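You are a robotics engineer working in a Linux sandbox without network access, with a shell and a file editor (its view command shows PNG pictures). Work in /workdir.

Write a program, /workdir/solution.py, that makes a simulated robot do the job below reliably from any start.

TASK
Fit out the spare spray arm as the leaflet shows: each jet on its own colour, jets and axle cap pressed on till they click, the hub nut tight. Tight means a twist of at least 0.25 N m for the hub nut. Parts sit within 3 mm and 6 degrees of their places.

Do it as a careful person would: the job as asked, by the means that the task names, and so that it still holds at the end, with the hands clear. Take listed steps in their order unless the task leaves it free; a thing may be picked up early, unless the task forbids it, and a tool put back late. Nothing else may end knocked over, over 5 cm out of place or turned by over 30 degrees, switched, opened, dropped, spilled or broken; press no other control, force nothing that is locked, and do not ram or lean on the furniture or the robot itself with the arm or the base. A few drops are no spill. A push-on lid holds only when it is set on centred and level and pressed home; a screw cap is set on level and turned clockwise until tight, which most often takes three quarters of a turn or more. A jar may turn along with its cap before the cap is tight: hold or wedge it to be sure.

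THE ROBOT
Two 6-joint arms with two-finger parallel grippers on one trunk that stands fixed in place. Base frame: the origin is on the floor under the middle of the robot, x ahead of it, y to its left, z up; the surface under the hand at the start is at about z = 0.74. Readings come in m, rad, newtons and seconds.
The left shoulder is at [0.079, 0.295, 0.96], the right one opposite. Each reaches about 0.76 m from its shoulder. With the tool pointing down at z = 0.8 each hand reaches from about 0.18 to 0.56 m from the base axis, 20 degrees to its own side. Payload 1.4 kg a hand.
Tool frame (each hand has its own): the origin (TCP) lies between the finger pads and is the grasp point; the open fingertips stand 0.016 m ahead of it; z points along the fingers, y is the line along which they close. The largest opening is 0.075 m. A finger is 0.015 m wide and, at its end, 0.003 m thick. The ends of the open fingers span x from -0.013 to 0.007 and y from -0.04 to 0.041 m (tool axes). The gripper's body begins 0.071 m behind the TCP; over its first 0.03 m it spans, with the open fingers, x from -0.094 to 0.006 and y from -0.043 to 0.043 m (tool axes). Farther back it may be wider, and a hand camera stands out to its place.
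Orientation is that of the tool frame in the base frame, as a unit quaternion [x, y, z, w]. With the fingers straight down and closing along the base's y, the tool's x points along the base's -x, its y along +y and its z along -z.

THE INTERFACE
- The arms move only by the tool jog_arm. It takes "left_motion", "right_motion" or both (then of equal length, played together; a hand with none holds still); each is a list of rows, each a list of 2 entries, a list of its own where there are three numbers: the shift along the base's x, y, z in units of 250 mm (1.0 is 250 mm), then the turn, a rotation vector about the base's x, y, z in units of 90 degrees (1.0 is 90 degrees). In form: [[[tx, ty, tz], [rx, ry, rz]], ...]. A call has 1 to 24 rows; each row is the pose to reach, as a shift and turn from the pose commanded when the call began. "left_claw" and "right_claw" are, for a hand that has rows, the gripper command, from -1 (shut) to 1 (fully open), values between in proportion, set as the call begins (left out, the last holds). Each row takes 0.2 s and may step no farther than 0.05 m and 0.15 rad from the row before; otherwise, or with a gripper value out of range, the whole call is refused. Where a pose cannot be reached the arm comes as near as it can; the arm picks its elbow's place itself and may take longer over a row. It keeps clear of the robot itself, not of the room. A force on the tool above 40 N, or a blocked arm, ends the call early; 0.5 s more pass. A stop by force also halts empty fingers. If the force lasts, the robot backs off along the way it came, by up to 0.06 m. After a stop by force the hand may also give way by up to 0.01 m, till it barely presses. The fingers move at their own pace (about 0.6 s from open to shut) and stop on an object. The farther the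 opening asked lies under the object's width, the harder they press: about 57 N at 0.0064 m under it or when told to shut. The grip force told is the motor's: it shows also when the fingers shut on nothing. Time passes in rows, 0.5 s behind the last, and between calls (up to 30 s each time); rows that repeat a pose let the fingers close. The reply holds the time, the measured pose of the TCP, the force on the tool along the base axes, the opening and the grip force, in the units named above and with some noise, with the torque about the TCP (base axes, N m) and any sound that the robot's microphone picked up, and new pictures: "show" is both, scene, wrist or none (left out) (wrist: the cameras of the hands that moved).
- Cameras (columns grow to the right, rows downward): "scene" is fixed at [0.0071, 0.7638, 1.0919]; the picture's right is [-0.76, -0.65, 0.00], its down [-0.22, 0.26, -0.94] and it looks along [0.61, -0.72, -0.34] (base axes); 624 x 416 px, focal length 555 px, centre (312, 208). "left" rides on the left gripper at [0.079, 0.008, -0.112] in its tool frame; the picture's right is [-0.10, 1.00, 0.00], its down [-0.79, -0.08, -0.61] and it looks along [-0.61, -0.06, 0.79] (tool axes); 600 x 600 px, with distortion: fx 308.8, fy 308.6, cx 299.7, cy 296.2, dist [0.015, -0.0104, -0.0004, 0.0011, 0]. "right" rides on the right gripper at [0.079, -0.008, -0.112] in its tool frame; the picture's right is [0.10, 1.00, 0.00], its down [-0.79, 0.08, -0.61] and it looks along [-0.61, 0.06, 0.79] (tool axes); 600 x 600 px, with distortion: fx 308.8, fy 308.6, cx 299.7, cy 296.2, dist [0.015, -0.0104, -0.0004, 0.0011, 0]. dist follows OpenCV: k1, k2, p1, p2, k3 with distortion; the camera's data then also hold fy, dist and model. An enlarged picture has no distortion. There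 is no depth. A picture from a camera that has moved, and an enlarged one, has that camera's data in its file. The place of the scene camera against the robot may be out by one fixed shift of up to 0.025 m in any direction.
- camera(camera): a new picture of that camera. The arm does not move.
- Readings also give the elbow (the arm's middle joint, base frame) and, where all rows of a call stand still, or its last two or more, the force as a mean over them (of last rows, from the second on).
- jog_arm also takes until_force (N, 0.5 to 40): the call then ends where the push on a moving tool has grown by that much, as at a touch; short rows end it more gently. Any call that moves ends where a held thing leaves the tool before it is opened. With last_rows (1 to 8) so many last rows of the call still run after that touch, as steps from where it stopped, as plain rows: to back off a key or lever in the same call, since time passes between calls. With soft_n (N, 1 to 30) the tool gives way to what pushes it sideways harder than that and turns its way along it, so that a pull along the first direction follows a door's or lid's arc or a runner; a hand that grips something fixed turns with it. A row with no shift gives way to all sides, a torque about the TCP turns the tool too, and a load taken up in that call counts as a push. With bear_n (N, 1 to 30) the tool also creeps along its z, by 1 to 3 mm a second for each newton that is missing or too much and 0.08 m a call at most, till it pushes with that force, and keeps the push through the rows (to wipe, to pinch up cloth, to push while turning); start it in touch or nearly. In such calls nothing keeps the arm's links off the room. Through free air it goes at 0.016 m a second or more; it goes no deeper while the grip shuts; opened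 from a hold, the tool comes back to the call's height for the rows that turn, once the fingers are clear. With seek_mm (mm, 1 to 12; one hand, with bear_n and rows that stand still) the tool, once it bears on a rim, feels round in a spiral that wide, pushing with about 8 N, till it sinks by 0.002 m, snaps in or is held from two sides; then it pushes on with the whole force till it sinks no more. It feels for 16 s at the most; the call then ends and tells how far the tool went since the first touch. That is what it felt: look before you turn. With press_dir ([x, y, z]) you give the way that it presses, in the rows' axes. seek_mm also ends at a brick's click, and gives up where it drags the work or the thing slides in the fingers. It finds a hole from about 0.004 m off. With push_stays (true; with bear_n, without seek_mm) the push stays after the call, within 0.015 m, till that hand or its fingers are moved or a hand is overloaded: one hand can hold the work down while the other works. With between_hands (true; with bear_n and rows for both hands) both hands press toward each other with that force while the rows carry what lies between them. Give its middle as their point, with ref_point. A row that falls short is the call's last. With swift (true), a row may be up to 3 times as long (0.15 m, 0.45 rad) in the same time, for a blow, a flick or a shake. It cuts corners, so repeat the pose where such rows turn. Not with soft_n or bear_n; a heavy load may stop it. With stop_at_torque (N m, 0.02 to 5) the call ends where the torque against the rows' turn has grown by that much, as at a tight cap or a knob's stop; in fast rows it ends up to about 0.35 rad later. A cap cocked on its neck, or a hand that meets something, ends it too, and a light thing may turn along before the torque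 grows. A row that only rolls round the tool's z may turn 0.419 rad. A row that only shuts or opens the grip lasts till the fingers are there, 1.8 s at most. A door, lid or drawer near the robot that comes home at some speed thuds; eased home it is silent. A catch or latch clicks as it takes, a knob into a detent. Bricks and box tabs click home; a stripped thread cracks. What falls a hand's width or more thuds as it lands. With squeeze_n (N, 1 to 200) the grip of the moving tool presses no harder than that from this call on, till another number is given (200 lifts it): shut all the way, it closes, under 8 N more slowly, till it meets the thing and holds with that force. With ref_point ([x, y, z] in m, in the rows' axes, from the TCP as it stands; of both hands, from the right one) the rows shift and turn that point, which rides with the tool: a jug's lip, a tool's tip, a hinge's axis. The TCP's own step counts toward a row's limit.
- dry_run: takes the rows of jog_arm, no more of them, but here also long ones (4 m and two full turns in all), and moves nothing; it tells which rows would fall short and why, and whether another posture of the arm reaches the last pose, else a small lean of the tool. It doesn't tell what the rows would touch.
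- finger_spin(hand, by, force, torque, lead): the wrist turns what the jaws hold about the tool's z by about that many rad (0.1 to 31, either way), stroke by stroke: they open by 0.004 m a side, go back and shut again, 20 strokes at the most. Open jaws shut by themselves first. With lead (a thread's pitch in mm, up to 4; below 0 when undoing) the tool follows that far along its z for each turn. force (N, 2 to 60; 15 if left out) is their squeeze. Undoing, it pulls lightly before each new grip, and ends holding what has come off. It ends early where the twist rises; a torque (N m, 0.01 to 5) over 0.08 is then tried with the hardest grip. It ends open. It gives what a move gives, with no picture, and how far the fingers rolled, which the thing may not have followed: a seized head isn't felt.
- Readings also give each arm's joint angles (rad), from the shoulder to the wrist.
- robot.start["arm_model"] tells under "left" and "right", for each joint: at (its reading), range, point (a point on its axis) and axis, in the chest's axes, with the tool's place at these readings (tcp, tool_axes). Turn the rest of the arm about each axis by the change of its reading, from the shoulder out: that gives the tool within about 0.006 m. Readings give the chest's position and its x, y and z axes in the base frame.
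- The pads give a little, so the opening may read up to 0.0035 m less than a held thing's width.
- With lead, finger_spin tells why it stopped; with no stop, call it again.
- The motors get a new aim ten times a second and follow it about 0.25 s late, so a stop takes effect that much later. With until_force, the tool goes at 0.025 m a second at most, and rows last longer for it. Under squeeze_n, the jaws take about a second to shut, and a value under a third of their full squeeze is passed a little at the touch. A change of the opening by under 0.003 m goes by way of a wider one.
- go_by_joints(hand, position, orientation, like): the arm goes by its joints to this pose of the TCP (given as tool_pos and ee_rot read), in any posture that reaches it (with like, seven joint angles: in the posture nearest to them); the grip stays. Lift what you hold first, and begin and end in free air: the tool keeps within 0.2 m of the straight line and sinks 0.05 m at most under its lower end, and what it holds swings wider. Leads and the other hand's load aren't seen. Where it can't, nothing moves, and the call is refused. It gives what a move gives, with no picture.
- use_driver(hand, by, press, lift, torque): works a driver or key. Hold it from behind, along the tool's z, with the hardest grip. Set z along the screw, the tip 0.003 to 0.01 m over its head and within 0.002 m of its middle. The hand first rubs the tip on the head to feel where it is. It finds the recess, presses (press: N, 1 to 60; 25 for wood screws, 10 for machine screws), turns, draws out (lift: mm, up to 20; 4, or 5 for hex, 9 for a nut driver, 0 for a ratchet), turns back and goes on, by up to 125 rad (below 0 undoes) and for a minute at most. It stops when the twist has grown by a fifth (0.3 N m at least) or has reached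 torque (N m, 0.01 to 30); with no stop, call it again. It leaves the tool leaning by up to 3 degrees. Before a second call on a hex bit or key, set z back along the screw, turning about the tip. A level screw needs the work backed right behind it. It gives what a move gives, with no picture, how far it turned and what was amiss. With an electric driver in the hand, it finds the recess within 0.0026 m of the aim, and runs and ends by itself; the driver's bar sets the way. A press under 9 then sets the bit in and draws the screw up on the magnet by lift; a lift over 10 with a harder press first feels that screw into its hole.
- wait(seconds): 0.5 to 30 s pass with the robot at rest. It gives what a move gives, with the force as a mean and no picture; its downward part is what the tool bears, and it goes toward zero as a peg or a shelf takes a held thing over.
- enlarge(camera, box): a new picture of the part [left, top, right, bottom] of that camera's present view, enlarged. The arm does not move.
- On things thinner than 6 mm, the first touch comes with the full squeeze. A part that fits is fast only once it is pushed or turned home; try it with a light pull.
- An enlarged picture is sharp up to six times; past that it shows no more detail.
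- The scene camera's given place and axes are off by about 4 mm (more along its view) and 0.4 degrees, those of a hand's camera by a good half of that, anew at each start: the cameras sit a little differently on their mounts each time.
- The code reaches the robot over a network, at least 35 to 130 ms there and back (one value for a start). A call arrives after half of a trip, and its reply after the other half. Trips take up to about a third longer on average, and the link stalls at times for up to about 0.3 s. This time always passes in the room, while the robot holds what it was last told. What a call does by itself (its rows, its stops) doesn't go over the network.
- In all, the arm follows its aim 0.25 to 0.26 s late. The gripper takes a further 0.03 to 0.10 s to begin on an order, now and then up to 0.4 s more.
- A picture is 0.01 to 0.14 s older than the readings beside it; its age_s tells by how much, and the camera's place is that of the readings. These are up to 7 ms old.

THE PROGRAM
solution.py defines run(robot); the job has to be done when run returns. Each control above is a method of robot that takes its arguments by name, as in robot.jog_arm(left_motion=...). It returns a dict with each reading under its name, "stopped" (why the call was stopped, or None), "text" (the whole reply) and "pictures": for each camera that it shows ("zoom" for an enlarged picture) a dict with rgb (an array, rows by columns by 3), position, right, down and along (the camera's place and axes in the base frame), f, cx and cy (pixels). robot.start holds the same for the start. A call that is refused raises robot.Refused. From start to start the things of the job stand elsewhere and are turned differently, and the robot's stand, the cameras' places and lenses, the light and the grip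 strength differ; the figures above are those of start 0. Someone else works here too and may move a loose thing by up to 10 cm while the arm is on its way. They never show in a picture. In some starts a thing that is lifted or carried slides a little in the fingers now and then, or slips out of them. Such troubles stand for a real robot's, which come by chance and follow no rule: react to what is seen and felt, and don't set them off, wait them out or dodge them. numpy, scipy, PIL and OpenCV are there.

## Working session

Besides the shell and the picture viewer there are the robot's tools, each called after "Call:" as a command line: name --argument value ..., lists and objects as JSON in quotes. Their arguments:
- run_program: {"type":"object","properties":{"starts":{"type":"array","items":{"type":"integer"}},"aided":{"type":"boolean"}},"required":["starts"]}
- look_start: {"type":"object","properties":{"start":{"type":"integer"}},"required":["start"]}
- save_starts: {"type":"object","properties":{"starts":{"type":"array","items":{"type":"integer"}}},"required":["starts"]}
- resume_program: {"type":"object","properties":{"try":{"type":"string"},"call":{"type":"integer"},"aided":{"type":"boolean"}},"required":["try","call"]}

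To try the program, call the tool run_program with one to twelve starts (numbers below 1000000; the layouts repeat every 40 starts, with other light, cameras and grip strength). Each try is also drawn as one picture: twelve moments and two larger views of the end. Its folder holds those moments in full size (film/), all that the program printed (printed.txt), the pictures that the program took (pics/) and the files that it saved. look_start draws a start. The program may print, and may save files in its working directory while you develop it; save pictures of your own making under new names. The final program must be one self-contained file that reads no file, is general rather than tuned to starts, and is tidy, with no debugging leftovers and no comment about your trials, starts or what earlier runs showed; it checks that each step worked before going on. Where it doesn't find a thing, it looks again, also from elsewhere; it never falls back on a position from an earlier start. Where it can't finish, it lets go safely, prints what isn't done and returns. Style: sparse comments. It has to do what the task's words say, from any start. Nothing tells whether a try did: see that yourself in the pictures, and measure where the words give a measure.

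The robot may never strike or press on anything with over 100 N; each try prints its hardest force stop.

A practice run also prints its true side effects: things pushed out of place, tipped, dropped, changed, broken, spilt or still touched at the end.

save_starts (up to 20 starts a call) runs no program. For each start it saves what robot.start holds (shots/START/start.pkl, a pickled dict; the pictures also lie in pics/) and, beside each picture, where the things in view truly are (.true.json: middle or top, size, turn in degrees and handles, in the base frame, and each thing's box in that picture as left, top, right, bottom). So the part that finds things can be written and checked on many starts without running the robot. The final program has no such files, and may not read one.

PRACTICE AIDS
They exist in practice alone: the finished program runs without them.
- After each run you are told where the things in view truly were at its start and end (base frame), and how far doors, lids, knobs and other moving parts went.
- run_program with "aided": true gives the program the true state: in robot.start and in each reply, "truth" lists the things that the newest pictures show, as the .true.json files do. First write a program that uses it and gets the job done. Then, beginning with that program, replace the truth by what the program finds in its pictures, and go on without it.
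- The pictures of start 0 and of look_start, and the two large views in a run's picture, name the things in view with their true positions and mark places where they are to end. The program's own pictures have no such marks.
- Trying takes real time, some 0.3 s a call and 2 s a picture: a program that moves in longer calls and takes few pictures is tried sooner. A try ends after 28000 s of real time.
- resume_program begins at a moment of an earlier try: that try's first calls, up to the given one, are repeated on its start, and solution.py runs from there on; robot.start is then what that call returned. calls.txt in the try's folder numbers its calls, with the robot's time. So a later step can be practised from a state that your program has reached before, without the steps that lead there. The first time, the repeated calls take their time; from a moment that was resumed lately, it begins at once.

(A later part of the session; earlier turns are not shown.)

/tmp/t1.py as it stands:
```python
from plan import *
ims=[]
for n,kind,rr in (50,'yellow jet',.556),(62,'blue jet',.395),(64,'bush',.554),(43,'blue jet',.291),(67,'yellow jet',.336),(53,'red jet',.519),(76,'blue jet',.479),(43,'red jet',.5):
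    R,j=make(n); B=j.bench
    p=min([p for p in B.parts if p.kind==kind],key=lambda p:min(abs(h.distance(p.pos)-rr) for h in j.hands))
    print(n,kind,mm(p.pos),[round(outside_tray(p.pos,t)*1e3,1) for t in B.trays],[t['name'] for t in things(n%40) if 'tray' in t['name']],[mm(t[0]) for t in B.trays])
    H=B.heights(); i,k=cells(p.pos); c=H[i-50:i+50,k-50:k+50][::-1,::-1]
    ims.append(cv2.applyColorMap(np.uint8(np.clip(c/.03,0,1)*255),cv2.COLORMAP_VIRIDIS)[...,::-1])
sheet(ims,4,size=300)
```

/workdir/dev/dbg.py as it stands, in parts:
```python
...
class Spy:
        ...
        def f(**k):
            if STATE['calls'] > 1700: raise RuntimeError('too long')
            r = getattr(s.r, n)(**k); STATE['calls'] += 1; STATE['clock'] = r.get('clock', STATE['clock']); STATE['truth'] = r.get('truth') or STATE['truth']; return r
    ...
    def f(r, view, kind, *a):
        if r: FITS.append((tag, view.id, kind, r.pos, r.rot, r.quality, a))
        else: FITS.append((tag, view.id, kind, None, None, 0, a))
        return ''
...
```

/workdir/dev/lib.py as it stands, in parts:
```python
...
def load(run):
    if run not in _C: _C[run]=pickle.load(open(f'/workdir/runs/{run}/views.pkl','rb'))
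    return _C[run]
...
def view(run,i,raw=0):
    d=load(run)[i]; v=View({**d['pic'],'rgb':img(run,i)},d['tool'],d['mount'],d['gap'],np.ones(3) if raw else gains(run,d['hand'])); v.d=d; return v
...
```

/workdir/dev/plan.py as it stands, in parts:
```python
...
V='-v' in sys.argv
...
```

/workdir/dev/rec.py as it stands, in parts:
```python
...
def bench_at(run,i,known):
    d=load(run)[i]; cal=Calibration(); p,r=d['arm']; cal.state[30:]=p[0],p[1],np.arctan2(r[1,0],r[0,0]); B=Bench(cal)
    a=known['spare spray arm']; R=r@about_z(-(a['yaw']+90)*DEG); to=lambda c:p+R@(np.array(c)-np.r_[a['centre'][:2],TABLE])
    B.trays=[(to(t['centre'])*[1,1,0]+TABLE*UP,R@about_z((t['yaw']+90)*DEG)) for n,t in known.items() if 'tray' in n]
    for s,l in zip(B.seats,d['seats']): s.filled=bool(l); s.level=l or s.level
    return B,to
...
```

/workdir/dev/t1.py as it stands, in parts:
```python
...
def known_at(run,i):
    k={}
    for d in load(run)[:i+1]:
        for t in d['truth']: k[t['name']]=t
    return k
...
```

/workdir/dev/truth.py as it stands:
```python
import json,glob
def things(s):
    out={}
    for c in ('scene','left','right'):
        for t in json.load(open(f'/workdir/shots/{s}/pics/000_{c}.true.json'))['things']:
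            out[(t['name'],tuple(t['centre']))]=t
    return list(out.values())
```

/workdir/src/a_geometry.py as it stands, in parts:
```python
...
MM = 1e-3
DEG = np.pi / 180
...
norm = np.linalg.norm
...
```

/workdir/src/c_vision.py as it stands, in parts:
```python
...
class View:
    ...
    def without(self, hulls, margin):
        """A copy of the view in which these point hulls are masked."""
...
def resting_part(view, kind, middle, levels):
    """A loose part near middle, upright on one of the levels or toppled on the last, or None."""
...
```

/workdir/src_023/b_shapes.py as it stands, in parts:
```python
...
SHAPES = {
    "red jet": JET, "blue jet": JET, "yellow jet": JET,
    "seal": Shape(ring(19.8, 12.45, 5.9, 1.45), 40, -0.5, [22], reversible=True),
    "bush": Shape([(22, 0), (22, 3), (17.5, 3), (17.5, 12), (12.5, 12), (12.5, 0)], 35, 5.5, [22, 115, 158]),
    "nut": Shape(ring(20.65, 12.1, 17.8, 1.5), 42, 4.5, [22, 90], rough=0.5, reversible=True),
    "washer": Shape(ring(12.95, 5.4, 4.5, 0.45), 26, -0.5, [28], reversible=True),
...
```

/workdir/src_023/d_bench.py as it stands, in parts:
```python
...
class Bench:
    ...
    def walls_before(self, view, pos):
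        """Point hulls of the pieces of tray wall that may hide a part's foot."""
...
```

```bash
cd /workdir; head -c 29000 src/f_job.py
```

```text
# ---------------------------------------------------------------- the job

LEANS = np.r_[np.arange(-25, 46, 5), 48, 51, 53, 55] * DEG
SLIDES = np.arange(-7.5, 5.1, 2.5) * MM
FLEX = 0.25 * MM  # per newton: what the arm gives upward beyond its readings
SNUG, TIGHT = 0.38, 0.45  # N m beyond the joints' friction


def openings(shape):
    """The finger gaps for holding a part, for letting go of it and for coming down on it."""
    return shape.width, shape.width + 0.009, min(0.075, 2 * shape.radius + 0.013)


class Job:
    def __init__(self, robot):
        self.calibration = Calibration()
        self.hands = [Hand(robot, name, self.calibration) for name in ("left", "right")]
        self.bench = Bench(self.calibration)
        self.active = None
        self.lost_at = None
        self.sweeps = 0
        self.failed_grips = []

    # ---- looking

    def park(self, hand):
        yaw = 45 * DEG * hand.side
        hand.travel((shoulder(hand.side) + 0.31 * about_z(yaw)[:, 0], tool_rotation(yaw)), self.bench.room())

    def use(self, hand):
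        """Only one hand is over the table at a time."""
        if self.active not in (None, hand):
            self.park(self.active)
        self.active = hand
        return hand

    def nearest_hand(self, point):
        return min(self.hands, key=lambda hand: hand.distance(point))

    def look_at(self, hand, point, height=0.28, aside=0.0):
        room = self.bench.room()
        pose = hand.vantage(point, height, room, aside)
        if pose is None:
            return None
        try:
            self.use(hand).travel(pose, room, opening=None if hand.load else 0.075)
        except Setback:
            hand.check_load()
        return hand.look()

    def sight_arm(self, view, expected=True):
        """Updates the calibration from a view; returns the spray arm's pose for that hand, or None."""
        hand, seats = view.hand, self.bench.seats
        hand.correct(view)
        if hand.load:
            part = hand.carried()
            view.hide_part(part.shape, part.pos, part.axis)
        fit = expected and fit_arm(view, *self.calibration.arm_pose(), seats, 0.02)
        if not fit or fit.support < 0.7:
            fit = spot_arm(view, seats) or fit
        return self.calibration.update(hand.side, view.reading, view, fit) if fit else None

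    def sweep_for_arm(self, hand):
        """Views from high up, until one shows the spray arm; returns them and its rough place."""
        views = []
        for heading, radius in (-35, 0.36), (-10, 0.4), (-55, 0.36), (-30, 0.27), (-60, 0.42), (15, 0.33):
            yaw = heading * DEG * hand.side
            pose = shoulder(hand.side) + radius * about_z(yaw)[:, 0], tool_rotation(yaw)
            self.use(hand).travel(hand.nearest_in_reach(*pose), self.bench.room(), opening=None if hand.load else 0.075)
            views.append(hand.look())
            fit = spot_arm(views[-1], self.bench.seats)
            if fit:
                return views, fit.pos * [1, 1, 0] + TABLE * UP
        raise Setback("the spray arm is not to be seen")

    def survey(self):
        """Calibrates each hand on the spray arm and charts the table."""
        for hand in self.hands:
            self.park(hand)
        views = []
        for hand in self.hands[::-1]:
            own, hub = self.sweep_for_arm(hand)
            for x, y in (-0.17, 0.14), (-0.17, 0.4), (0.14, 0.42), (0.14, 0.2):
                own.append(self.look_at(hand, hub + [x, y * hand.side, 0]))
            own = [hand.wide] + [view for view in own if view]
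            hand.camera_shift = camera_shift(own)
            for view in own:
                self.sight_arm(view, expected=False)
            for y, aside in (0.05, 0), (0.1, 40), (0.1, -40):
                view = self.look_at(hand, hub + [0, y * hand.side, 0], 0.2, aside * DEG * hand.side)
                if view:
                    self.sight_arm(view)
                    own.append(view)
            hand.gains = white_balance(map(hand.correct, own), self.calibration.arm_pose())
            views += own
        self.bench.chart([view.hand.correct(view) for view in views])

    def candidates(self, seat, least):
        """The sightings that may be a part for this seat, the handiest first."""
        parts = sorted((p for p in self.bench.parts if p.kind == seat.kind and p.weight > least),
                       key=lambda p: -p.weight)[:self.bench.still_wanted(seat.kind)]
        hand = self.nearest_hand(seat.point(self.calibration.arm_pose(), 0))
        return sorted(parts, key=lambda p: abs(hand.distance(p.pos) - 0.4) - 0.2 * p.weight
                      + 0.3 * ((p.pos[1] - self.calibration.arm_pose()[0][1]) * seat.xy[1] < 0))

    def scan_round(self, spot, seat):
        height, aside = ((0.26, 0), (0.21, 30), (0.24, -30))[self.sweeps % 3]
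        view = self.look_at(self.nearest_hand(spot), spot, height, aside * DEG)
        if view:
            self.sight_arm(view)
            self.bench.scan(view.hand.correct(view), seat.kind)

    def search(self, seat):
        """A part for this seat; looks round where one was lost, then all over the table."""
        last = hub = self.calibration.arm_pose()[0]
        if self.lost_at is not None:
            last, self.lost_at = np.r_[self.lost_at[:2], TABLE], None
            self.scan_round(last, seat)
        spots = hub + grid([-0.2, -0.03, 0.16], np.arange(-0.5, 0.51, 0.2) + 0.1 * (self.sweeps % 2), [0])
        for spot in sorted(spots, key=lambda s: norm(s - last) + ((s - hub)[1] * (last - hub)[1] < 0) * 0.1):
            if self.candidates(seat, 0.35) or self.sweeps > 5:
                break
            self.scan_round(spot, seat)
        else:
            self.sweeps += 1
        for part in self.candidates(seat, 0.35) or self.candidates(seat, 0):
            return part
        raise Setback(f"no {seat.kind} is to be seen")

    def examine(self, hand, part):
        """Measures a loose part in a close view, however it lies."""
        view = hand.look_closely(part.middle(), part.shape.radius + 0.02)
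        found = self.bench.find_resting(view, part.kind, part.middle())
        if found is None or self.bench.mistaken(view, found):
            self.bench.refute(part)
            self.lost_at = part.pos
            raise Setback(f"the {part.kind} is not where it was seen")
        part.pos, part.axis, part.weight = found.pos, found.axis, 1.0

    def measure_load(self, hand):
        """Finds how the load sits in the fingers."""
        hand.load = Part(hand.load.kind, hand.load.pos * [1, 0, 1], unit(hand.load.axis * [1, 0, 1]))
        part = hand.carried()
        view = hand.look_closely(part.middle(), 1.3 * part.shape.radius + 0.01)
        fit = held_part(view, part.kind, part.pos, part.axis)
        if fit is None:
            raise Setback(f"the {part.kind} sits badly in the fingers")
        hand.load = Part(part.kind, (fit.pos - view.tool[0]) @ view.tool[1], fit.rot[:, 2] @ view.tool[1])

    # ---- picking up and setting down

    def seat_stances(self, hand, seat, leans, room=None):
        arm = self.calibration.arm_pose()
        spot = seat.point(arm, seat.stop + max(seat.shape.bite, 2 * MM))
        others = (placed(np.vstack([STUBS, HUB]), arm) - spot)[:, :2]
        others = unit(others[(norm(others, axis=1) > 0.01) & (norm(others, axis=1) < 0.17)])

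        def blindness(stance):
            """The gripper hides from its camera what lies beyond it."""
            return 0.3 * np.clip(3 - (others @ [np.cos(stance.yaw), np.sin(stance.yaw)] < 0.45).sum(0), 0, 3)

        return hand.stances(spot, openings(seat.shape)[1:2], room or self.bench.room_at(seat), leans,
                            rise=seat.top - seat.stop + 0.012, drawback=blindness)

    def pick_stances(self, hand, part, leans, yaws=None, roll=0.0):
        spot, room = part.grip_spot(roll), self.bench.room_round(part)
        spot[2] = max(spot[2], self.bench.floor(spot) + 2.5 * MM)
        heading = bearing(spot, hand.side)
        if yaws is None and room.walls:
            square = turn_of(room.walls[0][0][1])[2] + np.arange(-180, 180, 10) * DEG
            yaws = square[np.abs(wrap(square - heading)) < 115 * DEG]
        cramped = room.walls or spot[0] < 0.23 or hand.distance(spot) > 0.66

        def poor_hold(stance):
            return 3 * (pad_rise(stance.lean, stance.slide) / part.shape.flank) ** 2 + 40 * abs(stance.slide)

        return hand.stances(spot, np.linspace(*openings(part.shape)[::2], 1 if roll else 3), room, leans, yaws,
                            SLIDES if cramped and not roll else [0.0], roll, drawback=poor_hold)

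    def plan_pick(self, part, seat, present=None):
        """Hand and stance for picking a part, and the lean for setting it down if it needs a new grip."""
        def likeness_to(other):
            return (hand is other[0]) * max(0, 1 - abs(wrap(stance.yaw - other[1].yaw)) - 2 * abs(stance.lean - other[1].lean))

        plans = []
        for hand in self.hands:
            if hand.distance(part.pos) < 0.77:
                for cost, stance, put_lean in self.carryings(hand, part, seat) if part.axis is UP else self.rightings(hand, part):
                    cost += sum(1.5 * likeness_to(grip) for grip in self.failed_grips if norm(grip[2] - part.pos) < 0.03)
                    if present:
                        cost += 1.5 * (hand is not present[0]) - 0.5 * likeness_to(present)
                    plans.append((cost + 0.3 * (hand is not self.active), hand, stance, put_lean))
        if not plans:
            self.bench.refute(part)
            raise Setback(f"the {part.kind} is out of reach")
        return min(plans, key=lambda plan: plan[0])[1:]

    def carryings(self, hand, part, seat):
        """Ways to take an upright part to its seat, or else to a place in between."""
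        seating = {stance.lean: cost for cost, stance in self.seat_stances(hand, seat, LEANS[LEANS < 41 * DEG])}
        detour = 3 + 4 * part.regrips
        for cost, stance in self.pick_stances(hand, part, LEANS):
            if seating.get(stance.lean, np.inf) < detour:
                yield cost + seating[stance.lean], stance, None
            else:
                yield cost + detour, stance, stance.lean
        # Rolled, the hand keeps its camera off the table and can lean out further.
        if hand.distance(part.pos) > 0.67 and part.width < 0.025:
            for roll in np.array([25, 33, 41, 50]) * DEG * hand.side:
                for cost, stance in self.pick_stances(hand, part, np.arange(55, 69, 1.5) * DEG, roll=roll):
                    yield cost + detour + 6 * roll**2, stance, 52 * DEG

    def rightings(self, hand, part):
        """Ways to tip a fallen part up by a change of lean, or else to move it to a better place."""
        tilt, heading = angle_between(part.axis, UP), np.arctan2(part.axis[1], part.axis[0])
        for way, limit in (1, 52 * DEG), (-1, -58 * DEG):
            yaws = None if tilt > 160 * DEG else [heading + (way < 0) * np.pi]
            for cost, stance in self.pick_stances(hand, part, np.r_[np.r_[-40, -35, -30] * DEG, LEANS], yaws):
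                change = np.clip(way * (limit - stance.lean), 0, tilt)
                if tilt - change < 0.75 * np.arctan2(2 * part.shape.radius, part.shape.height):
                    cost += 4 * (tilt - change) + 8 * max(0, -stance.lean - way * change - 40 * DEG)
                elif tilt > 140 * DEG:
                    cost += 10 * (tilt - change)
                else:
                    cost, change = cost + 10, 0
                yield cost, stance, stance.lean + way * change
        if 80 * DEG < tilt < 125 * DEG:
            for cost, stance in self.pick_stances(hand, part, LEANS, heading + np.array([90, -90]) * DEG):
                yield cost + 12, stance, stance.lean

    def pick(self, hand, part, stance):
        """From above the part: down, shut and up."""
        pose = part.grip_pose(stance)
        flat = part.shape.bite < 0 and part.grip_spot()[2] < self.bench.floor(part.pos) + 4 * MM
        over = hand.nearest_in_reach(*raised(pose, hand.pose()[0][2] - pose[0][2]), 0.0003, 0.002)
        hand.go(over, raised(pose, 0.02), raised(pose, 0.005), step=0.008, opening=openings(part.shape)[2])
        if not hand.lower(np.zeros(3), pose[0] - UP * 0.005 * flat, 0.003):
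            hand.ease_off()
            if hand.pose()[0][2] > pose[0][2] + 0.004:
                raise Setback(f"the fingers came down on something beside the {part.kind}")
        pos, rot = hand.pose()
        hand.grip(0)
        axis, width = part.axis @ rot, np.ptp(part.hull() @ rot[:, 1])
        axis = unit(axis * ([1, 0, 1] if abs(axis[1]) < 0.75 else [0, 1, 0]))
        hand.load = Part(part.kind, (part.middle() - pos) @ rot * [1, 0, 1] - axis * part.shape.height / 2, axis)
        hand.load.width = min(width, part.width)
        if hand.gap > (part.width if part.axis is UP and not stance.roll else width) + 0.6 * MM:
            self.let_go(hand, 0.02)
            raise Setback(f"the fingers did not close on the {part.kind} alone")
        self.bench.parts.remove(part)
        hand.check_load()
        hand.shift(UP * 0.02, step=0.007)
        hand.check_load()

    def let_go(self, hand, rise):
        opening, hand.load = hand.load.width + 0.009, None
        hand.ease_off()
        hand.grip(max(opening, hand.gap + 0.009))
        hand.shift(UP * rise, step=0.01)

    def set_down(self, hand, taker, lean=None):
        """Sets the load on a free place that the taker can reach."""
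        load, room = hand.load, self.bench.room()
        lean = yaw_and_lean(hand.pose()[1])[1] if lean is None else lean
        points = np.vstack([load.hull(), hand.outline([load.width])])

        def pose_of(spot, yaw, lean, *_):
            rot = tool_rotation(yaw, lean)
            return spot - np.r_[(rot @ load.middle())[:2], (points @ rot[2]).min()], rot

        def awkwardness(stance):
            """A part that stays lying is best tipped up when it lies across the arm's reach."""
            return 2 * (axis[2] < 0.7) * np.abs(np.cos(stance.yaw + np.arctan2(axis[1], axis[0]) - bearing(spot, hand.side)))

        plans, axis = [], tool_rotation(0, lean) @ load.axis
        for rank, spot in enumerate(self.bench.free_spots([hand, taker])):
            for cost, stance in hand.stances(spot + UP * MM, [load.width + 0.009], room, [lean], pose_of=pose_of, drawback=awkwardness):
                plans.append((cost + 0.1 * rank, pose_of(spot, *stance)))
        if not plans:
            raise Setback(f"there is no room to set the {load.kind} down")
        pose = min(plans, key=lambda plan: plan[0])[1]
        hand.travel(raised(pose, 0.012), room)
        hand.lower(np.zeros(3), pose[0] - UP * 0.012, 0.003)
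        hand.ease_off()
        hand.check_load()
        part = hand.carried()
        if part.axis[2] > 0.7:
            part.pos, part.axis = np.r_[part.pos[:2], TABLE], UP
        self.bench.parts.append(part)
        self.let_go(hand, 0.03)
        return part

    def fetch(self, seat):
        """Returns a hand that holds a part for this seat in a grip fit for putting it on."""
        for _ in range(8):
            part = self.search(seat)
            hand, stance, _ = self.plan_pick(part, seat)
            seen_at, opening = part.middle(), openings(part.shape)[2]
            over = hand.nearest_in_reach(*raised(part.grip_pose(stance), 0.06))
            self.use(hand).travel(over, self.bench.room(), opening=opening + 0.02)
            self.bench.scan(hand.look(), part.kind)
            if part not in self.candidates(seat, 0):
                self.lost_at = seen_at
                continue
            for _ in range(3):
                rise = max(part.hull()[:, 2].max() + 0.012, TABLE + 0.036) - part.grip_spot()[2]
                over = hand.nearest_in_reach(*raised(part.grip_pose(stance), rise))
                self.use(hand).travel(over, self.bench.room(), opening=opening)
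                self.examine(hand, part)
                hand, stance, put_lean = self.plan_pick(part, seat, (hand, stance))
                if hand is self.active and norm(turn_of(part.grip_pose(stance)[1] @ hand.pose()[1].T)) < 13 * DEG:
                    break
            else:
                continue
            self.failed_grips.append((hand, stance, part.pos))
            self.pick(hand, part, stance)
            self.failed_grips.pop()
            if put_lean is None:
                return hand
            taker = hand if part.axis is not UP else self.nearest_hand(seat.point(self.calibration.arm_pose(), 0))
            self.set_down(hand, taker, put_lean).regrips = part.regrips + (part.axis is UP)
        raise Setback(f"no {seat.kind} could be picked up")

    # ---- putting on

    def find_arm(self, hand):
        """Looks for the spray arm from farther off."""
        view = self.look_at(hand, self.calibration.arm_pose()[0] + [0, 0.05 * hand.side, 0], 0.24)
        if not (view and self.sight_arm(view)):
            self.sight_arm(self.sweep_for_arm(hand)[0][-1])

    def line_up(self, hand, seat):
        """Brings the load upright over the seat's post; returns the post's place at table height."""
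        looked_round = False
        for _ in range(6):
            lean = yaw_and_lean(swing(hand.carried().axis, UP) @ hand.pose()[1])[1]
            stances = self.seat_stances(hand, seat, [lean]) or self.seat_stances(hand, seat, [lean + 2 * DEG])
            if not stances:
                raise Setback(f"the {seat.kind} cannot be put on in this grip")
            rot = tool_rotation(*stances[0][1][:2])
            over = seat.point(self.calibration.arm_pose(), seat.top + 0.012)
            if norm(hand.at(hand.load.pos) - over) < 0.02 and norm(turn_of(rot @ hand.pose()[1].T)) < 0.3:
                hand.go((over - rot @ hand.load.pos, rot), step=0.01)
            else:
                hand.travel((over - rot @ hand.load.pos, rot), self.bench.room())
            self.measure_load(hand)
            arm = self.sight_arm(hand.look()) or looked_round and self.calibration.arm_pose()
            part, looked_round = hand.carried(), not arm
            if not arm:
                self.find_arm(hand)
            elif norm((seat.point(arm, seat.top) - part.pos)[:2]) < 0.006 and part.axis[2] > np.cos(3 * DEG):
                return seat.point(arm, seat.top) - UP * seat.top
        raise Setback(f"the {seat.kind} could not be lined up")

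    def foot_height(self, hand, base):
        return hand.at(hand.load.pos)[2] - base[2] + FLEX * max(hand.force[2], 0)

    def push_home(self, hand, seat, base):
        """Sinks the load down the post and leaves it there; if it is held up, lifts it off and returns False."""
        def clicked():
            return seat.clicks and ("snap" in hand.sounds or "click" in hand.sounds)

        bottom = base + UP * (seat.stop - 0.012)
        hand.lower(hand.load.pos, bottom, 0.003, until=clicked)
        if seat.clicks and not clicked() and self.foot_height(hand, base) < seat.top - 0.002:
            hand.lower(hand.load.pos, bottom, 0.003, force=22, until=clicked)
        hand.check_load()
        seat.clicked = clicked()
        if seat.clicked:
            hand.lower(hand.load.pos, bottom, 0.002)
        elif not -0.007 < self.foot_height(hand, base) - seat.stop < min(0.006, (seat.top - seat.stop) / 2):
            hand.ease_off()
            hand.shift(UP * (seat.top + 0.008 - self.foot_height(hand, base)), step=0.005)
            return False
        self.let_go(hand, seat.top - seat.stop + 0.025)
        seat.filled, seat.level = True, seat.stop
        return True

    def put_on(self, hand, seat):
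        for aim in np.array([(0, 0, 0), (0, 0, 0), (1.2, 0, 0), (-1.2, 0, 0), (0, 1.2, 0), (0, -1.2, 0)]) * MM:
            base = self.line_up(hand, seat) + about_z(yaw_and_lean(hand.pose()[1])[0]) @ aim
            hand.sounds, seat.tried = "", True
            hand.lower(hand.load.pos, base + UP * (seat.top + 0.001), 0.002)
            if self.push_home(hand, seat, base):
                return
        raise Setback(f"the {seat.kind} would not go on")

    def height_on(self, hand, seat, arm):
        """How high the foot of the part on the seat's post is, or None if none shows."""
        view = hand.look_closely(seat.point(arm, (seat.foot + seat.top + seat.shape.height) / 2), seat.shape.radius + 0.022)
        fit = part_on_post(view, seat.kind, seat.point(arm, seat.foot), seat.top - seat.foot)
        return fit and fit.pos[2] - seat.point(arm, 0)[2]

    def inspect(self, seat):
        """The hand that looked at a seat, and the height of the part there or None."""
        hand, misses = self.active, 0
        for aside in None, 0, 30, -30, 0:
            if aside is None:
                view = hand and hand.look()
            else:
                point = seat.point(self.calibration.arm_pose(), 0)
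                hand = self.nearest_hand(point)
                view = self.look_at(hand, point, 0.21, aside * DEG)
            arm = view and self.sight_arm(view)
            if arm and view.sees(seat.point(arm, seat.foot)):
                height = self.height_on(hand, seat, arm)
                misses += not height
                if height or misses > seat.filled and aside is not None:
                    return hand, height
            elif aside == -30:
                self.find_arm(hand)
        raise Setback("the spray arm is not to be seen")

    def take_hold(self, hand, part, stance):
        """Grips a part that sits on the spray arm."""
        pose = part.grip_pose(stance)
        hand.go(raised(pose, max(0.005, hand.pose()[0][2] - pose[0][2])), raised(pose, 0.005), step=0.008)
        hand.lower(np.zeros(3), pose[0], 0.003)
        hand.ease_off()
        pos, rot = hand.pose()
        hand.grip(0)
        if hand.gap < 0.6 * part.shape.width:
            raise Setback(f"the fingers missed the {part.kind}")
        return Part(part.kind, (part.pos - pos) @ rot, UP @ rot)

    def hover_at(self, hand, seat, stance, room):
        """Comes over a part on its post with open fingers; returns it as this hand finds it."""
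        for _ in range(2):
            over = seat.point(self.calibration.arm_pose(), max(seat.top, seat.level + seat.shape.height) + 0.012)
            hand.travel(grip_pose(over, *stance), room, opening=openings(seat.shape)[2])
            arm = self.sight_arm(hand.look())
            moved = norm((seat.point(arm, 0) - over)[:2]) if arm else np.inf
            if moved < 0.006:
                return Part(seat.kind, seat.point(arm, seat.level))
            if moved > 0.02:
                break
        raise Setback("the spray arm is not where it was")

    def press_again(self, hand, seat):
        for _, stance in self.seat_stances(hand, seat, LEANS)[:1]:
            part = self.hover_at(hand, seat, stance, self.bench.room())
            hand.load, hand.sounds = self.take_hold(hand, part, stance), ""
            seat.filled = False
            if not self.push_home(hand, seat, part.pos - UP * seat.level):
                self.put_on(hand, seat)

    def fill(self, seat):
        """Works at a seat until its part is seen to be home."""
        trouble, pressed = None, False
        for _ in range(14):
            try:
                hand, height = self.inspect(seat) if seat.tried else (None, None)
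                seat.tried = seat.filled = bool(height or seat.clicked)
                if not seat.filled:
                    self.put_on(self.fetch(seat), seat)
                elif seat.clicked or height < seat.stop + 0.003 and (pressed or not seat.clicks):
                    if seat.stop > seat.foot:
                        seat.level = height
                        self.tighten(seat)
                    seat.done, seat.level = True, seat.foot
                    return
                else:
                    pressed, seat.level = True, height
                    self.press_again(hand, seat)
            except Setback as setback:
                trouble = setback
                self.free_hands()
        raise trouble or Setback(f"the {seat.kind} does not sit right")

    def free_hands(self):
        for hand in self.hands:
            hand.ease_off()
            if hand.holds():
                with suppress(Setback):
                    self.set_down(hand, hand)
            if hand.holds():
                hand.lower(np.zeros(3), hand.pose()[0] - 0.15 * UP, 0.004)
            if hand.load:
                self.lost_at = hand.pose()[0]
                self.let_go(hand, 0.02)

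    # ---- the nut

    def plan_strokes(self, hand, seat, room):
        """The lean and the widest range of yaws in which the hand can turn the nut."""
        spot = seat.point(self.calibration.arm_pose(), seat.stop)
        yaws = bearing(spot, hand.side) + np.arange(-90, 91, 10) * DEG
        points, best = hand.outline([0.055]), (0, None)
        for lean in np.arange(0, 46, 5) * DEG:
            poses = [grip_pose(spot, yaw, lean) for yaw in yaws]
            costs = [hand.strain(pose, raised(pose, 0.03)) + room.cost(points @ pose[1].T + pose[0]) for pose in poses]
            for i, j in grid(*[np.arange(len(yaws))] * 2):
                if 2 < j - i <= 11 and max(costs[i:j + 1]) < 0.35:
                    score = 3 + yaws[j] - yaws[i] - 2 * lean - 0.1 * abs(yaws[i] + yaws[j]) - 2 * max(costs[i:j + 1])
                    best = max(best, (score, (lean, yaws[j], yaws[i])), key=lambda b: b[0])
        if best[1] is None:
            raise Setback("there is no room to turn the nut")
        return best[1]

    def hold_arm(self, helper):
        """Holds the spray arm down by the jet at the helper's end."""
        arm, end = self.calibration.arm_pose(), self.bench.seats[0 if helper.side > 0 else len(STUBS) - 1]
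        heights = self.bench.room_at(end).heights
        paint(heights, arm[0] + circle(0.115, 0, 24)[0], 0.4)
        for _, stance in self.seat_stances(helper, end, LEANS, Room(heights)):
            self.take_hold(helper, self.hover_at(helper, end, stance, self.bench.room()), stance)
            return helper.shift(-UP * 0.002)
        raise Setback("there is no room to hold the spray arm")

    def tighten(self, seat):
        """One hand holds the spray arm; the other turns the nut."""
        hand = self.nearest_hand(self.calibration.arm_pose()[0])
        helper = self.use(self.hands[hand is self.hands[0]])
        try:
            self.hold_arm(helper)
            heights = self.bench.room_at(seat).heights
            paint(heights, helper.outline([0.02]) @ helper.pose()[1].T + helper.pose()[0], 0.4)
            lean, first, last = self.plan_strokes(hand, seat, Room(heights))
            nut = self.hover_at(hand, seat, Stance(first, lean), Room(np.maximum(heights, self.bench.heights())))
            self.turn_nut(hand, seat, nut, lean, first, last)
        finally:
            for each in hand, helper:
                each.glide([each.reading], opening=each.gap + 0.012)
                each.shift(UP * 0.03, step=0.01)
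                self.park(each)
            self.active = None

    def turn_nut(self, hand, seat, nut, lean, first, last):
        home, idle = nut.pos, [0.15]
        for _ in range(40):
            self.take_hold(hand, nut, Stance(first, lean))
            twist = self.stroke(hand, nut.pos, home, first - last, np.median(idle) + TIGHT)
            yaw = yaw_and_lean(hand.pose()[1])[0]
            hand.glide([hand.reading], opening=0.056)
            hand.go(*[raised(nut.grip_pose(Stance(back, lean)), 0.005)
                      for back in np.linspace(yaw, first, 2 + int(abs(first - yaw) / 0.11))])
            arm = self.sight_arm(hand.look()) or self.calibration.arm_pose()
            height = self.height_on(hand, seat, arm)
            if not height:
                raise Setback("the nut is not to be seen on the hub")
            nut, seat.level = Part("nut", seat.point(arm, height)), height
            if twist < np.median(idle) + TIGHT:
                idle.append(np.clip(twist, 0, 0.3))
            elif height < seat.foot + 0.0025:
                return
        raise Setback("the nut does not get tight")

    def stroke(self, hand, centre, home, angle, twist):
        """Turns the gripped nut clockwise, easing it toward home, up to that twist; returns the twist felt."""
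        pos, rot = true_pose(*hand.command, hand.side, self.calibration.errors(hand.side))
        drift = np.clip(home - centre, -0.004, 0.004) * [1, 1, 0]

        def turned(by):
            return hand.motor(centre + about_z(-by) @ (pos - centre) + drift * by / angle - UP * 0.002, about_z(-by) @ rot)

        if hand.glide([turned(by) for by in np.linspace(0, angle, 1 + int(angle / 0.09))[1:]], stop_at_torque=SNUG):
            by = wrap(yaw_and_lean(rot)[0] - yaw_and_lean(hand.pose()[1])[0])
            for by in np.arange(by + 0.03, min(by + 0.4, angle + 0.1), 0.03):
                if hand.play([turned
```

```bash
cd /workdir; tail -c +29001 src/f_job.py; cat dev/dbg.py; cat dev/ed.py
```

```text
(by)] * 3) or hand.moment[2] >= twist:
                    break
        return hand.moment[2]

    def work(self):
        self.survey()
        for seat in self.bench.seats:
            self.fill(seat)

    def withdraw(self):
        self.free_hands()
        self.use(None)


def run(robot):
    job = Job(robot)
    try:
        job.work()
    except Setback as setback:
        print(f"Not done: {', '.join(seat.kind for seat in job.bench.seats if not seat.done)} ({setback}).")
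    try:
        job.withdraw()
    except Setback as setback:
        print(f"The hands may not be clear ({setback}).")


# ================= dev only
import pickle, time, traceback
np.set_printoptions(precision=2, suppress=True, linewidth=200)
LOGF = open('log.txt', 'w'); VIEWS = []; FITS = []; DEPTH = [0]; STATE = dict(clock=0, calls=0, truth=[])
def log(*a): print(' '.join(' '.join(str(x) for x in a).split(' ')), file=LOGF, flush=True)
def mm(v): return '(' + ','.join('%.1f' % x for x in np.ravel(v) * 1e3) + ')'
def nn(v, f='%.1f'): return '(' + ','.join(f % x for x in np.ravel(v)) + ')'
def show(x):
    if isinstance(x, Hand): return x.name[0].upper()
    if isinstance(x, View): return 'v%d' % x.id
    if isinstance(x, Seat): return 'seat[%s %d]' % (x.kind, x.xy[1] * 1e3)
    if isinstance(x, Part): return '%s%s%s w%.2f' % (x.kind, mm(x.pos), '' if x.axis is UP else nn(x.axis, '%.2f'), x.weight)
    if isinstance(x, Fit): return 'fit%s%s s%.2f n%d q%.2f' % (mm(x.pos), nn(x.rot[:, 2], '%.2f'), x.support, x.agrees.sum(), getattr(x, 'quality', 0))
    if isinstance(x, Room): return ''
    if isinstance(x, Stance): return '(y%d l%d s%.1f r%d)' % (round(x.yaw / DEG), round(x.lean / DEG), x.slide * 1e3, round(x.roll / DEG))
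    if isinstance(x, np.ndarray): return mm(x) if x.ndim == 1 else 'R' + nn(turn_of(x) / DEG)
    if isinstance(x, (float, np.floating)): return '%.3f' % x
    if isinstance(x, (list, tuple)): return '[' + ' '.join(show(y) for y in x) + ']'
    return str(x)
def trace(owner, name, enter=False, after=None):
    f = owner[name] if isinstance(owner, dict) else getattr(owner, name); k = 0 if isinstance(owner, dict) else 1
    def g(*a, **o):
        head = ' '.join(show(x) for x in a[k:])
        if enter: log('%s>%s %s t%.0f c%d' % (' ' * DEPTH[0], name, head, STATE['clock'], STATE['calls']))
        DEPTH[0] += 1
        try: r = f(*a, **o)
        except Setback as e:
            if not hasattr(e, 'told'): e.told = 1; log('SETBACK in', name, head, ':', e, 't%.0f' % STATE['clock'])
            raise
        finally: DEPTH[0] -= 1
        if not enter or after: log('%s%s %s = %s %s' % (' ' * DEPTH[0], name, head, show(r), after(r, *a) if after else ''))
        return r
    owner.__setitem__(name, g) if isinstance(owner, dict) else setattr(owner, name, g)
_vo = Hand.view_of
def view_of(self, picture):
    v = _vo(self, picture); v.id = len(VIEWS)
    VIEWS.append(dict(pic={**picture, 'rgb': None}, call=STATE['calls'], tool=v.tool, mount=v.mount, gap=v.gap, hand=self.name, reading=self.reading, clock=STATE['clock'], truth=STATE['truth'], arm=self.calibration.arm_pose(), seats=[s.filled and s.level for s in STATE.get('seats', [])], load=self.load and (self.load.kind, self.load.pos, self.load.axis)))
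    return v
Hand.view_of = view_of
_bi = Bench.__init__
def bi(self, c): _bi(self, c); STATE['seats'] = self.seats
Bench.__init__ = bi
_pl = Hand.play
def play(self, poses, opening=None, **o):
    r = _pl(self, poses, opening, **o); p, rot = self.pose()
    extra = [l for l in self.reply['text'].split('\n') if not l.startswith(('clock', 'left_', 'right_', 'chest')) and 'joints allow' not in l and 'stops so far' not in l]
    log('!' if r or extra else '\t', self.name[0], self.reply['clock'], 'n%d' % len(poses), mm(p), nn(np.array(yaw_and_lean(rot)) / DEG), 'lag' + mm(self.reading[0] - poses[-1][0]), nn(turn_of(self.reading[1] @ poses[-1][1].T) / DEG), 'F' + nn(self.force), 'M' + nn(self.moment, '%.2f'), 'gap' + mm(self.gap), o or '', r or '', extra or '')
    return r
Hand.play = play
class Spy:
    def __init__(s, r): s.r, s.start, s.Refused = r, r.start, r.Refused
    def __getattr__(s, n):
        def f(**k):
            if STATE['calls'] > 1700: raise RuntimeError('too long')
            r = getattr(s.r, n)(**k); STATE['calls'] += 1; STATE['clock'] = r.get('clock', STATE['clock']); STATE['truth'] = r.get('truth') or STATE['truth']; return r
        return f
def true_at(seat):
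    T = STATE['truth']; a = [t for t in T if t['name'] == 'spare spray arm']
    if not a: return ''
    R = about_z((a[0]['yaw'] + 90) * DEG); out = []
    for t in T:
        if seat.kind.split()[0] in t['name'] and 'yaw' in t:
            d = (np.array(t['centre']) - a[0]['centre']) @ R - np.r_[seat.xy, 0]; d[2] = t['centre'][2] - TABLE - seat.shape.height / 2
            if norm(d[:2]) < .02: out.append('TRUE%s tilt%d yaw%d' % (mm(d), t['tilt'], t['yaw']))
    return ' '.join(out) + ' arm%s%d' % (mm(a[0]['centre'][:2]), a[0]['yaw'] + 90)
def keep(tag):
    def f(r, view, kind, *a):
        if r: FITS.append((tag, view.id, kind, r.pos, r.rot, r.quality, a))
        else: FITS.append((tag, view.id, kind, None, None, 0, a))
        return ''
    return f
for n in 'fill tighten set_down press_again free_hands pick'.split(): trace(Job, n, True)
trace(Job, 'survey', True, lambda r, j: show(j.bench.parts) + show([t[0] for t in j.bench.trays]) + show([h.camera_shift for h in j.hands]))
for n in 'plan_pick sight_arm plan_strokes'.split(): trace(Job, n)
trace(Job, 'measure_load', after=lambda r, j, h: show(h.load))
trace(Job, 'height_on', after=lambda r, j, h, s, a: ('h%.1f ' % (r * 1e3) if r else '') + true_at(s))
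trace(Job, 'stroke')
trace(Job, 'push_home', after=lambda r, j, h, s, b: true_at(s))
trace(Job, 'foot_height', after=lambda r, j, h, b: mm(h.at(h.load.pos) - b))
for n in 'resting_part held_part part_on_post'.split(): trace(globals(), n, after=keep(n))
_run = run
def run(robot):
    t = time.process_time()
    try: _run(Spy(robot))
    except Exception: log('CRASH', traceback.format_exc())
    log('DONE', sum(s.done for s in STATE['seats'])); print('done', sum(s.done for s in STATE['seats']))
    log('END cpu %.0f clock %.0f' % (time.process_time() - t, STATE['clock']))
    pickle.dump(VIEWS, open('views.pkl', 'wb')); pickle.dump(FITS, open('fits.pkl', 'wb'))
import glob
def sub(old, new):
    hits=[p for p in glob.glob('/workdir/src/*.py') if old in open(p).read()]
    assert len(hits)==1 and open(hits[0]).read().count(old)==1, (len(hits), old)
    s=open(hits[0]).read(); open(hits[0],'w').write(s.replace(old,new))
def span(start, end, new):
    hits=[p for p in glob.glob('/workdir/src/*.py') if start in open(p).read()]
    assert len(hits)==1 and open(hits[0]).read().count(start)==1, (len(hits), start)
    s=open(hits[0]).read(); i=s.index(start); j=s.index(end,i+1) if end else len(s)
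    open(hits[0],'w').write(s[:i]+new+s[j:])
```

```bash
cd /workdir/dev; cat lib.py rec.py t1.py; cat sum.sh; ls ../runs | tail -30
```

```text
import sys,glob,pickle
sys.path.insert(0,'/workdir/dev')
for _f in sorted(glob.glob('/workdir/src/*.py')): exec(compile(open(_f).read(),_f,'exec'))
from sheet import sheet
from truth import things
np.set_printoptions(precision=2, suppress=True, linewidth=200)
def mm(v): return np.round(np.asarray(v)*1e3,1)
_C={}
def load(run):
    if run not in _C: _C[run]=pickle.load(open(f'/workdir/runs/{run}/views.pkl','rb'))
    return _C[run]
from vw import img
_G={}
def gains(run,h):
    if (run,h) not in _G:
        V=load(run); ids=[i for i in range(min(len(V)-1,18)) if V[i]['hand']==h][-3:]; _G[run,h]=white_balance([view(run,i,1) for i in ids],V[ids[-1]+1]['arm'])
    return _G[run,h]
def view(run,i,raw=0):
    d=load(run)[i]; v=View({**d['pic'],'rgb':img(run,i)},d['tool'],d['mount'],d['gap'],np.ones(3) if raw else gains(run,d['hand'])); v.d=d; return v
def draw(v,fits,crop=None):
    im=v.rgb.astype(np.uint8).copy()
    for f in fits:
        for p,a,s in zip(v.project(f.points),f.agrees,f.shown):
            cv2.circle(im,tuple(np.round(p*8).astype(int).tolist()),10,(0,255,0) if a else (255,0,0) if s else (0,128,255),-1,cv2.LINE_AA,3)
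    return im
NAME={'seal':'hub seal','bush':'bearing bush','nut':'hub nut','washer':'thrust washer','disc':'spray disc','cap':'axle cap','red jet':'red spray jet','blue jet':'blue spray jet','yellow jet':'yellow spray jet'}
def offline(run,n=None):
    vs=[view(run,i) for i in range(n or len(load(run)))]; cal=Calibration()
    for h,sd in(('left',1),('right',-1)):
        w=[v for v in vs if v.d['hand']==h]; sh=camera_shift(w)
        for v in w:
            v.side=sd; v.mount=(v.mount[0]+sh,v.mount[1]); v.set_tool(true_pose(*v.d['reading'],sd,cal.errors(sd))); f=spot_arm(v,Bench(cal).seats)
            if f and f.agrees.sum()>100 and f.support>.7: cal.update(sd,v.d['reading'],v,f)
    for v in vs: v.set_tool(true_pose(*v.d['reading'],v.side,cal.errors(v.side)))
    return vs,cal
def truth_in(cal,start):
    T=things(start%40); a=[t for t in T if t['name']=='spare spray arm'][0]; p,r=cal.arm_pose(); R=r@about_z(-(a['yaw']+90)*DEG)
    return [dict(t,pos=(p+R@(np.r_[t['centre'][:2],TABLE]-np.r_[a['centre'][:2],TABLE]))[:2]) for t in T]
# recall of sightings in wide views after the survey
from lib import *
import collections, multiprocessing
K={v:k for k,v in NAME.items()}
def bench_at(run,i,known):
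    d=load(run)[i]; cal=Calibration(); p,r=d['arm']; cal.state[30:]=p[0],p[1],np.arctan2(r[1,0],r[0,0]); B=Bench(cal)
    a=known['spare spray arm']; R=r@about_z(-(a['yaw']+90)*DEG); to=lambda c:p+R@(np.array(c)-np.r_[a['centre'][:2],TABLE])
    B.trays=[(to(t['centre'])*[1,1,0]+TABLE*UP,R@about_z((t['yaw']+90)*DEG)) for n,t in known.items() if 'tray' in n]
    for s,l in zip(B.seats,d['seats']): s.filled=bool(l); s.level=l or s.level
    return B,to
def one(run):
    V=load(run); known={}; out=[]; n=0
    for i,d in enumerate(V):
        for t in d['truth']: known[t['name']]=t
        if i<18 or d['load'] or 'dist' not in d['pic'] or i>330: continue
        B,to=bench_at(run,i,known); P=[(K[t['name']],to(t['centre']),t['tilt']) for t in d['truth'] if t['name'] in K and t['centre'][2]<.759]
        if not P: continue
        v=view(run,i); plain=[p for p in P if v.sees(p[1]+circle(SHAPES[p[0]].radius+.008,0,12)[0]).all() and v.scale(p[1])>900]
        if not plain: continue
        n+=1
        if n>16: break
        S=B.sightings(v)
        for k,c,tilt in plain: out.append((run,i,k,max([s.weight for s in S if s.kind==k and norm((s.pos-c)[:2])<.025]+[0]),tilt,v.project(c),v.scale(c),1))
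        for s in S:
            if not any(k==s.kind and norm((s.pos-c)[:2])<.025 for k,c,_ in P): out.append((run,i,s.kind,s.weight,0,v.project(s.middle()),v.scale(s.pos),0))
    return out
if __name__=='__main__':
    runs=[r.split('/')[-1] for a in sys.argv[1].split(',') for r in sorted(glob.glob(f'/workdir/runs/{a}_*')) if '014_start33' not in r]
    cv2.setNumThreads(1)
    O=sum(multiprocessing.Pool(2).map(one,runs,1),[])
    for k in SHAPES:
        w=np.array([o[3] for o in O if o[2]==k and o[7]]); print(k,len(w),'miss',(w==0).sum(),'<.45',(w<.45).sum(),'med %.2f'%np.median(w),'false',np.sort([o[3] for o in O if o[2]==k and not o[7]])[::-1][:9])
    bad=sorted([o for o in O if o[7] and o[3]<.45],key=lambda o:o[3]); c=collections.Counter(); b2=[]
    for o in bad:
        c[o[0],o[2]]+=1
        if c[o[0],o[2]]<3: b2.append(o)
    bad=b2[:30]+sorted([o for o in O if not o[7]],key=lambda o:-o[3])[:10]; ims=[]
    for o in bad:
        h=int(o[6]*.04); im=cv2.getRectSubPix(img(o[0],o[1]),(2*h,2*h),tuple(map(float,o[5]))); ims.append(im)
    sheet(ims,10,size=170,labels=['%s:%d %s%s %.2f'%(o[0].split('start')[1],o[1],'' if o[7] else 'F ',o[2][:4],o[3]) for o in bad])
from rec import *
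import time
def known_at(run,i):
    k={}
    for d in load(run)[:i+1]:
        for t in d['truth']: k[t['name']]=t
    return k
def sp(p): return p and '%s %s ax%s w%.2f'%(p.kind,mm(p.middle()),p.axis,p.weight)
if __name__=='__main__':
  for i in 81,82,83,84:
    run='014_start22'; k=known_at(run,i); B,to=bench_at(run,i,k); v=view(run,i); t=time.time()
    print(i,'dist' in v.d['pic'],[sp(p) for p in B.sightings(v,'bush') if p.kind=='bush'],mm(to(k['bearing bush']['centre'])),k['bearing bush']['tilt'],'%.1fs'%(time.time()-t))
  run='014_start33'; F=pickle.load(open(f'/workdir/runs/{run}/fits.pkl','rb'))
  for f in [f for f in F if f[0]=='resting_part'][:4]:
    i=f[1]; k=known_at(run,i); B,to=bench_at(run,i,k); v=view(run,i)
    print(i,f[2],f[3] is not None and mm(f[3]),f[5],sp(B.find_resting(v,f[2],f[6][0])),[mm(to(t['centre'])) for t in load(run)[i]['truth'] if t['name']==NAME[f[2]]])
#!/bin/bash
# sum.sh NNN : one block per start
for d in /workdir/runs/$1_*; do echo "== $(basename $d) $(grep -E '^(DONE|END)' $d/log.txt | tr '\n' ' ') setdowns $(grep -c '>set_down' $d/log.txt) pushfail $(grep -cE 'push_home.*= False' $d/log.txt) again $(grep -c '>press_again' $d/log.txt) noarm $(grep -cE 'sight_arm v[0-9]{2,3} = None' $d/log.txt)"; grep -E '^(SETBACK|CRASH|[A-Za-z]*Error)' $d/log.txt | sed -E 's/SETBACK in //; s/\([-0-9.,]*\)//g' | cut -c1-${3:-140} | head -${2:-5}; done
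014_start33
014_start36
014_start6
014_start7
014_start9
015_start8
016_start19
017_start19
018_start19
019_start19
020_start0
021_start19
022_start11
022_start13
022_start18
022_start22
022_start6
022_start7
023_start10
023_start11
023_start19
023_start22
023_start24
023_start25
023_start3
023_start33
023_start36
023_start37
023_start38
023_start9
```

```bash
cd /workdir/dev; export OMP_NUM_THREADS=1 OPENBLAS_NUM_THREADS=1
cat > exam.py <<'EOF'
# replay close views: resting_part / held_part / part_on_post
from t1 import *
def one(run):
    F=pickle.load(open(f'/workdir/runs/{run}/fits.pkl','rb')); V=load(run); out=[]; seen=set(); cnt=collections.Counter()
    for tag,i,kind,pos,rot,q,a in F:
        if 'dist' in V[i]['pic'] or i in seen or tag not in TAGS or (KINDS and kind not in KINDS): continue
        seen.add(i); cnt[tag,kind]+=1
        if cnt[tag,kind]>4: continue
        v=view(run,i); k=known_at(run,i)
        if 'spare spray arm' not in k: continue
        B,to=bench_at(run,i,k); T=[(to(t['centre']),t['tilt']) for t in V[i]['truth'] if t['name']==NAME[kind]]
        if tag=='resting_part': f=resting_part(v.without(B.walls_before(v,a[0]),MM),kind,*a)
        else: f=globals()[tag](v,kind,*a)
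        near=min([(norm((c-a[0])[:2]),t) for c,t in T]+[(1,0)])
        out.append((run,i,tag,kind,near[0],near[1],q,f and (f.quality,f.support,f.colour,f.distinct,np.arccos(min(1,f.rot[2,2]))/DEG,pos is not None and norm(f.pos-pos))))
    return out
if __name__=='__main__':
    runs=[r.split('/')[-1] for a in sys.argv[1].split(',') for r in sorted(glob.glob(f'/workdir/runs/{a}*')) if '014_start33' not in r]
    TAGS=sys.argv[2].split(',') if len(sys.argv)>2 else ['resting_part','held_part','part_on_post']; KINDS=sys.argv[3].split(',') if len(sys.argv)>3 else []
    cv2.setNumThreads(1)
    O=sum(multiprocessing.Pool(2).map(one,runs,1),[])
    for tag in TAGS:
        for k in SHAPES:
            o=[o for o in O if o[2]==tag and o[3]==k and o[4]<.022]
            if o: print(tag[:4],k,len(o),'none',sum(x[7] is None for x in o),'low',np.sort([x[7][0] for x in o if x[7]])[:5],'moved',np.sort([x[7][5]*1e3 for x in o if x[7]])[::-1][:2])
    for o in O:
        if (o[4]<.022 and (o[7] is None or o[7][0]<.72 or o[2]=='resting_part' and abs(o[7][4]-o[5])>15)) or (o[4]>=.022 and o[7]): print('FALSE' if o[4]>=.022 else '',o[0],o[1],o[2][:4],o[3],'d%.0f tilt%d was %.2f'%(o[4]*1e3,o[5],o[6]),o[7] and np.array(o[7][:5]))
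EOF
time python3 exam.py 014,023 2>&1 | cut -c1-150 | head -90
```

```text
rest red jet 55 none 0 low [0.88 0.89 0.9  0.94 0.95] moved [0.21 0.14]
rest blue jet 72 none 5 low [0.93 0.95 0.96 0.96 0.97] moved [0.15 0.11]
rest yellow jet 47 none 0 low [0.96 0.96 0.97 0.97 0.97] moved [0.14 0.12]
rest seal 23 none 0 low [1. 1. 1. 1. 1.] moved [0. 0.]
rest bush 25 none 0 low [0.8  0.83 0.84 0.91 0.91] moved [0.04 0.02]
rest nut 15 none 0 low [0.93 0.95 0.95 0.95 0.97] moved [0.09 0.04]
rest washer 17 none 0 low [0.62 0.96 0.99 0.99 1.  ] moved [0.36 0.03]
rest disc 18 none 0 low [0.76 0.96 0.96 0.97 0.97] moved [0.06 0.02]
rest cap 25 none 3 low [0.65 0.65 0.66 0.66 0.67] moved [13.61  0.1 ]
held red jet 40 none 0 low [0.73 0.73 0.81 0.83 0.86] moved [0.06 0.04]
held blue jet 62 none 0 low [0.84 0.85 0.86 0.88 0.88] moved [0.05 0.03]
held yellow jet 43 none 0 low [0.75 0.77 0.85 0.88 0.88] moved [5.18 0.02]
held seal 26 none 0 low [0.86 0.86 0.87 0.88 0.89] moved [0.03 0.01]
held bush 15 none 0 low [0.78 0.84 0.86 0.87 0.87] moved [0.03 0.03]
held nut 15 none 0 low [0.93 0.99 1.   1.   1.  ] moved [0.04 0.02]
held washer 19 none 0 low [0.94 0.96 0.97 0.97 0.97] moved [0.1  0.08]
held disc 16 none 0 low [0.86 0.9  0.91 0.96 0.96] moved [0.01 0.01]
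held cap 14 none 0 low [0.92 0.94 0.96 0.97 0.97] moved [0.01 0.  ]
part red jet 40 none 0 low [0.86 0.87 0.88 0.92 0.94] moved [0.06 0.05]
part blue jet 59 none 0 low [0.91 0.91 0.92 0.92 0.92] moved [0.08 0.07]
part yellow jet 41 none 0 low [0.87 0.87 0.88 0.88 0.89] moved [0.09 0.06]
part seal 17 none 0 low [0.78 0.8  0.81 0.85 0.89] moved [0.06 0.05]
part bush 15 none 0 low [0.83 0.86 0.9  0.91 0.92] moved [0.08 0.05]
part nut 60 none 0 low [0.97 1.   1.   1.   1.  ] moved [1.82 0.5 ]
part washer 15 none 0 low [0.96 0.99 0.99 0.99 1.  ] moved [0.07 0.03]
part disc 15 none 0 low [0.9  0.99 0.99 0.99 0.99] moved [0.02 0.01]
part cap 13 none 0 low [0.63 0.65 0.65 0.66 0.66] moved [0.01 0.  ]
 014_start13 139 part cap d1 tilt0 was 0.72 [0.71 0.96 0.73 1.   0.31]
 014_start18 140 part cap d1 tilt0 was 0.65 [0.65 0.93 0.68 1.   0.36]
 014_start19 39 rest blue jet d4 tilt0 was 0.00 None
 014_start7 118 rest cap d1 tilt0 was 0.61 [0.66 0.9  0.72 1.   0.01]
 014_start7 120 rest cap d1 tilt0 was 0.62 [0.71 0.92 0.75 1.   0.05]
 014_start7 124 part cap d1 tilt0 was 0.65 [0.67 0.92 0.71 1.   0.41]
 023_start10 117 part cap d1 tilt0 was 0.66 [0.66 0.94 0.69 1.   0.26]
 023_start19 37 rest blue jet d2 tilt0 was 0.00 None
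 023_start19 124 part cap d1 tilt0 was 0.69 [0.68 0.92 0.72 1.   0.23]
 023_start22 130 rest cap d10 tilt0 was 0.66 [0.65 1.   0.65 1.   0.13]
 023_start22 138 part cap d1 tilt0 was 0.69 [0.69 0.93 0.73 1.   0.53]
 023_start24 163 rest cap d3 tilt0 was 0.00 None
 023_start24 217 rest cap d2 tilt0 was 0.00 None
 023_start25 147 part cap d0 tilt0 was 0.66 [0.66 0.92 0.7  1.   0.63]
 023_start3 132 rest cap d4 tilt0 was 0.65 [0.66 0.88 0.72 1.   0.03]
 023_start3 136 part cap d1 tilt0 was 0.65 [0.65 0.9  0.71 1.   0.35]
 023_start33 37 rest blue jet d3 tilt0 was 0.00 None
 023_start33 40 rest blue jet d3 tilt0 was 0.00 None
 023_start33 164 part cap d2 tilt0 was 0.68 [0.66 0.91 0.71 1.   0.28]
 023_start36 25 rest blue jet d0 tilt0 was 0.00 None
 023_start38 115 rest washer d0 tilt0 was 0.65 [ 0.62  0.57  1.    1.   28.04]
 023_start38 135 rest cap d4 tilt0 was 0.66 [ 0.67  0.65  1.    1.   92.19]
 023_start38 136 rest cap d1 tilt0 was 0.61 None
 023_start38 139 rest cap d1 tilt0 was 0.64 [ 0.65  0.62  1.    1.   89.12]
 023_start9 132 part cap d1 tilt0 was 0.64 [0.63 0.88 0.69 1.   0.57]
real	1m13.658s
user	2m21.268s
sys	0m0.953s
```

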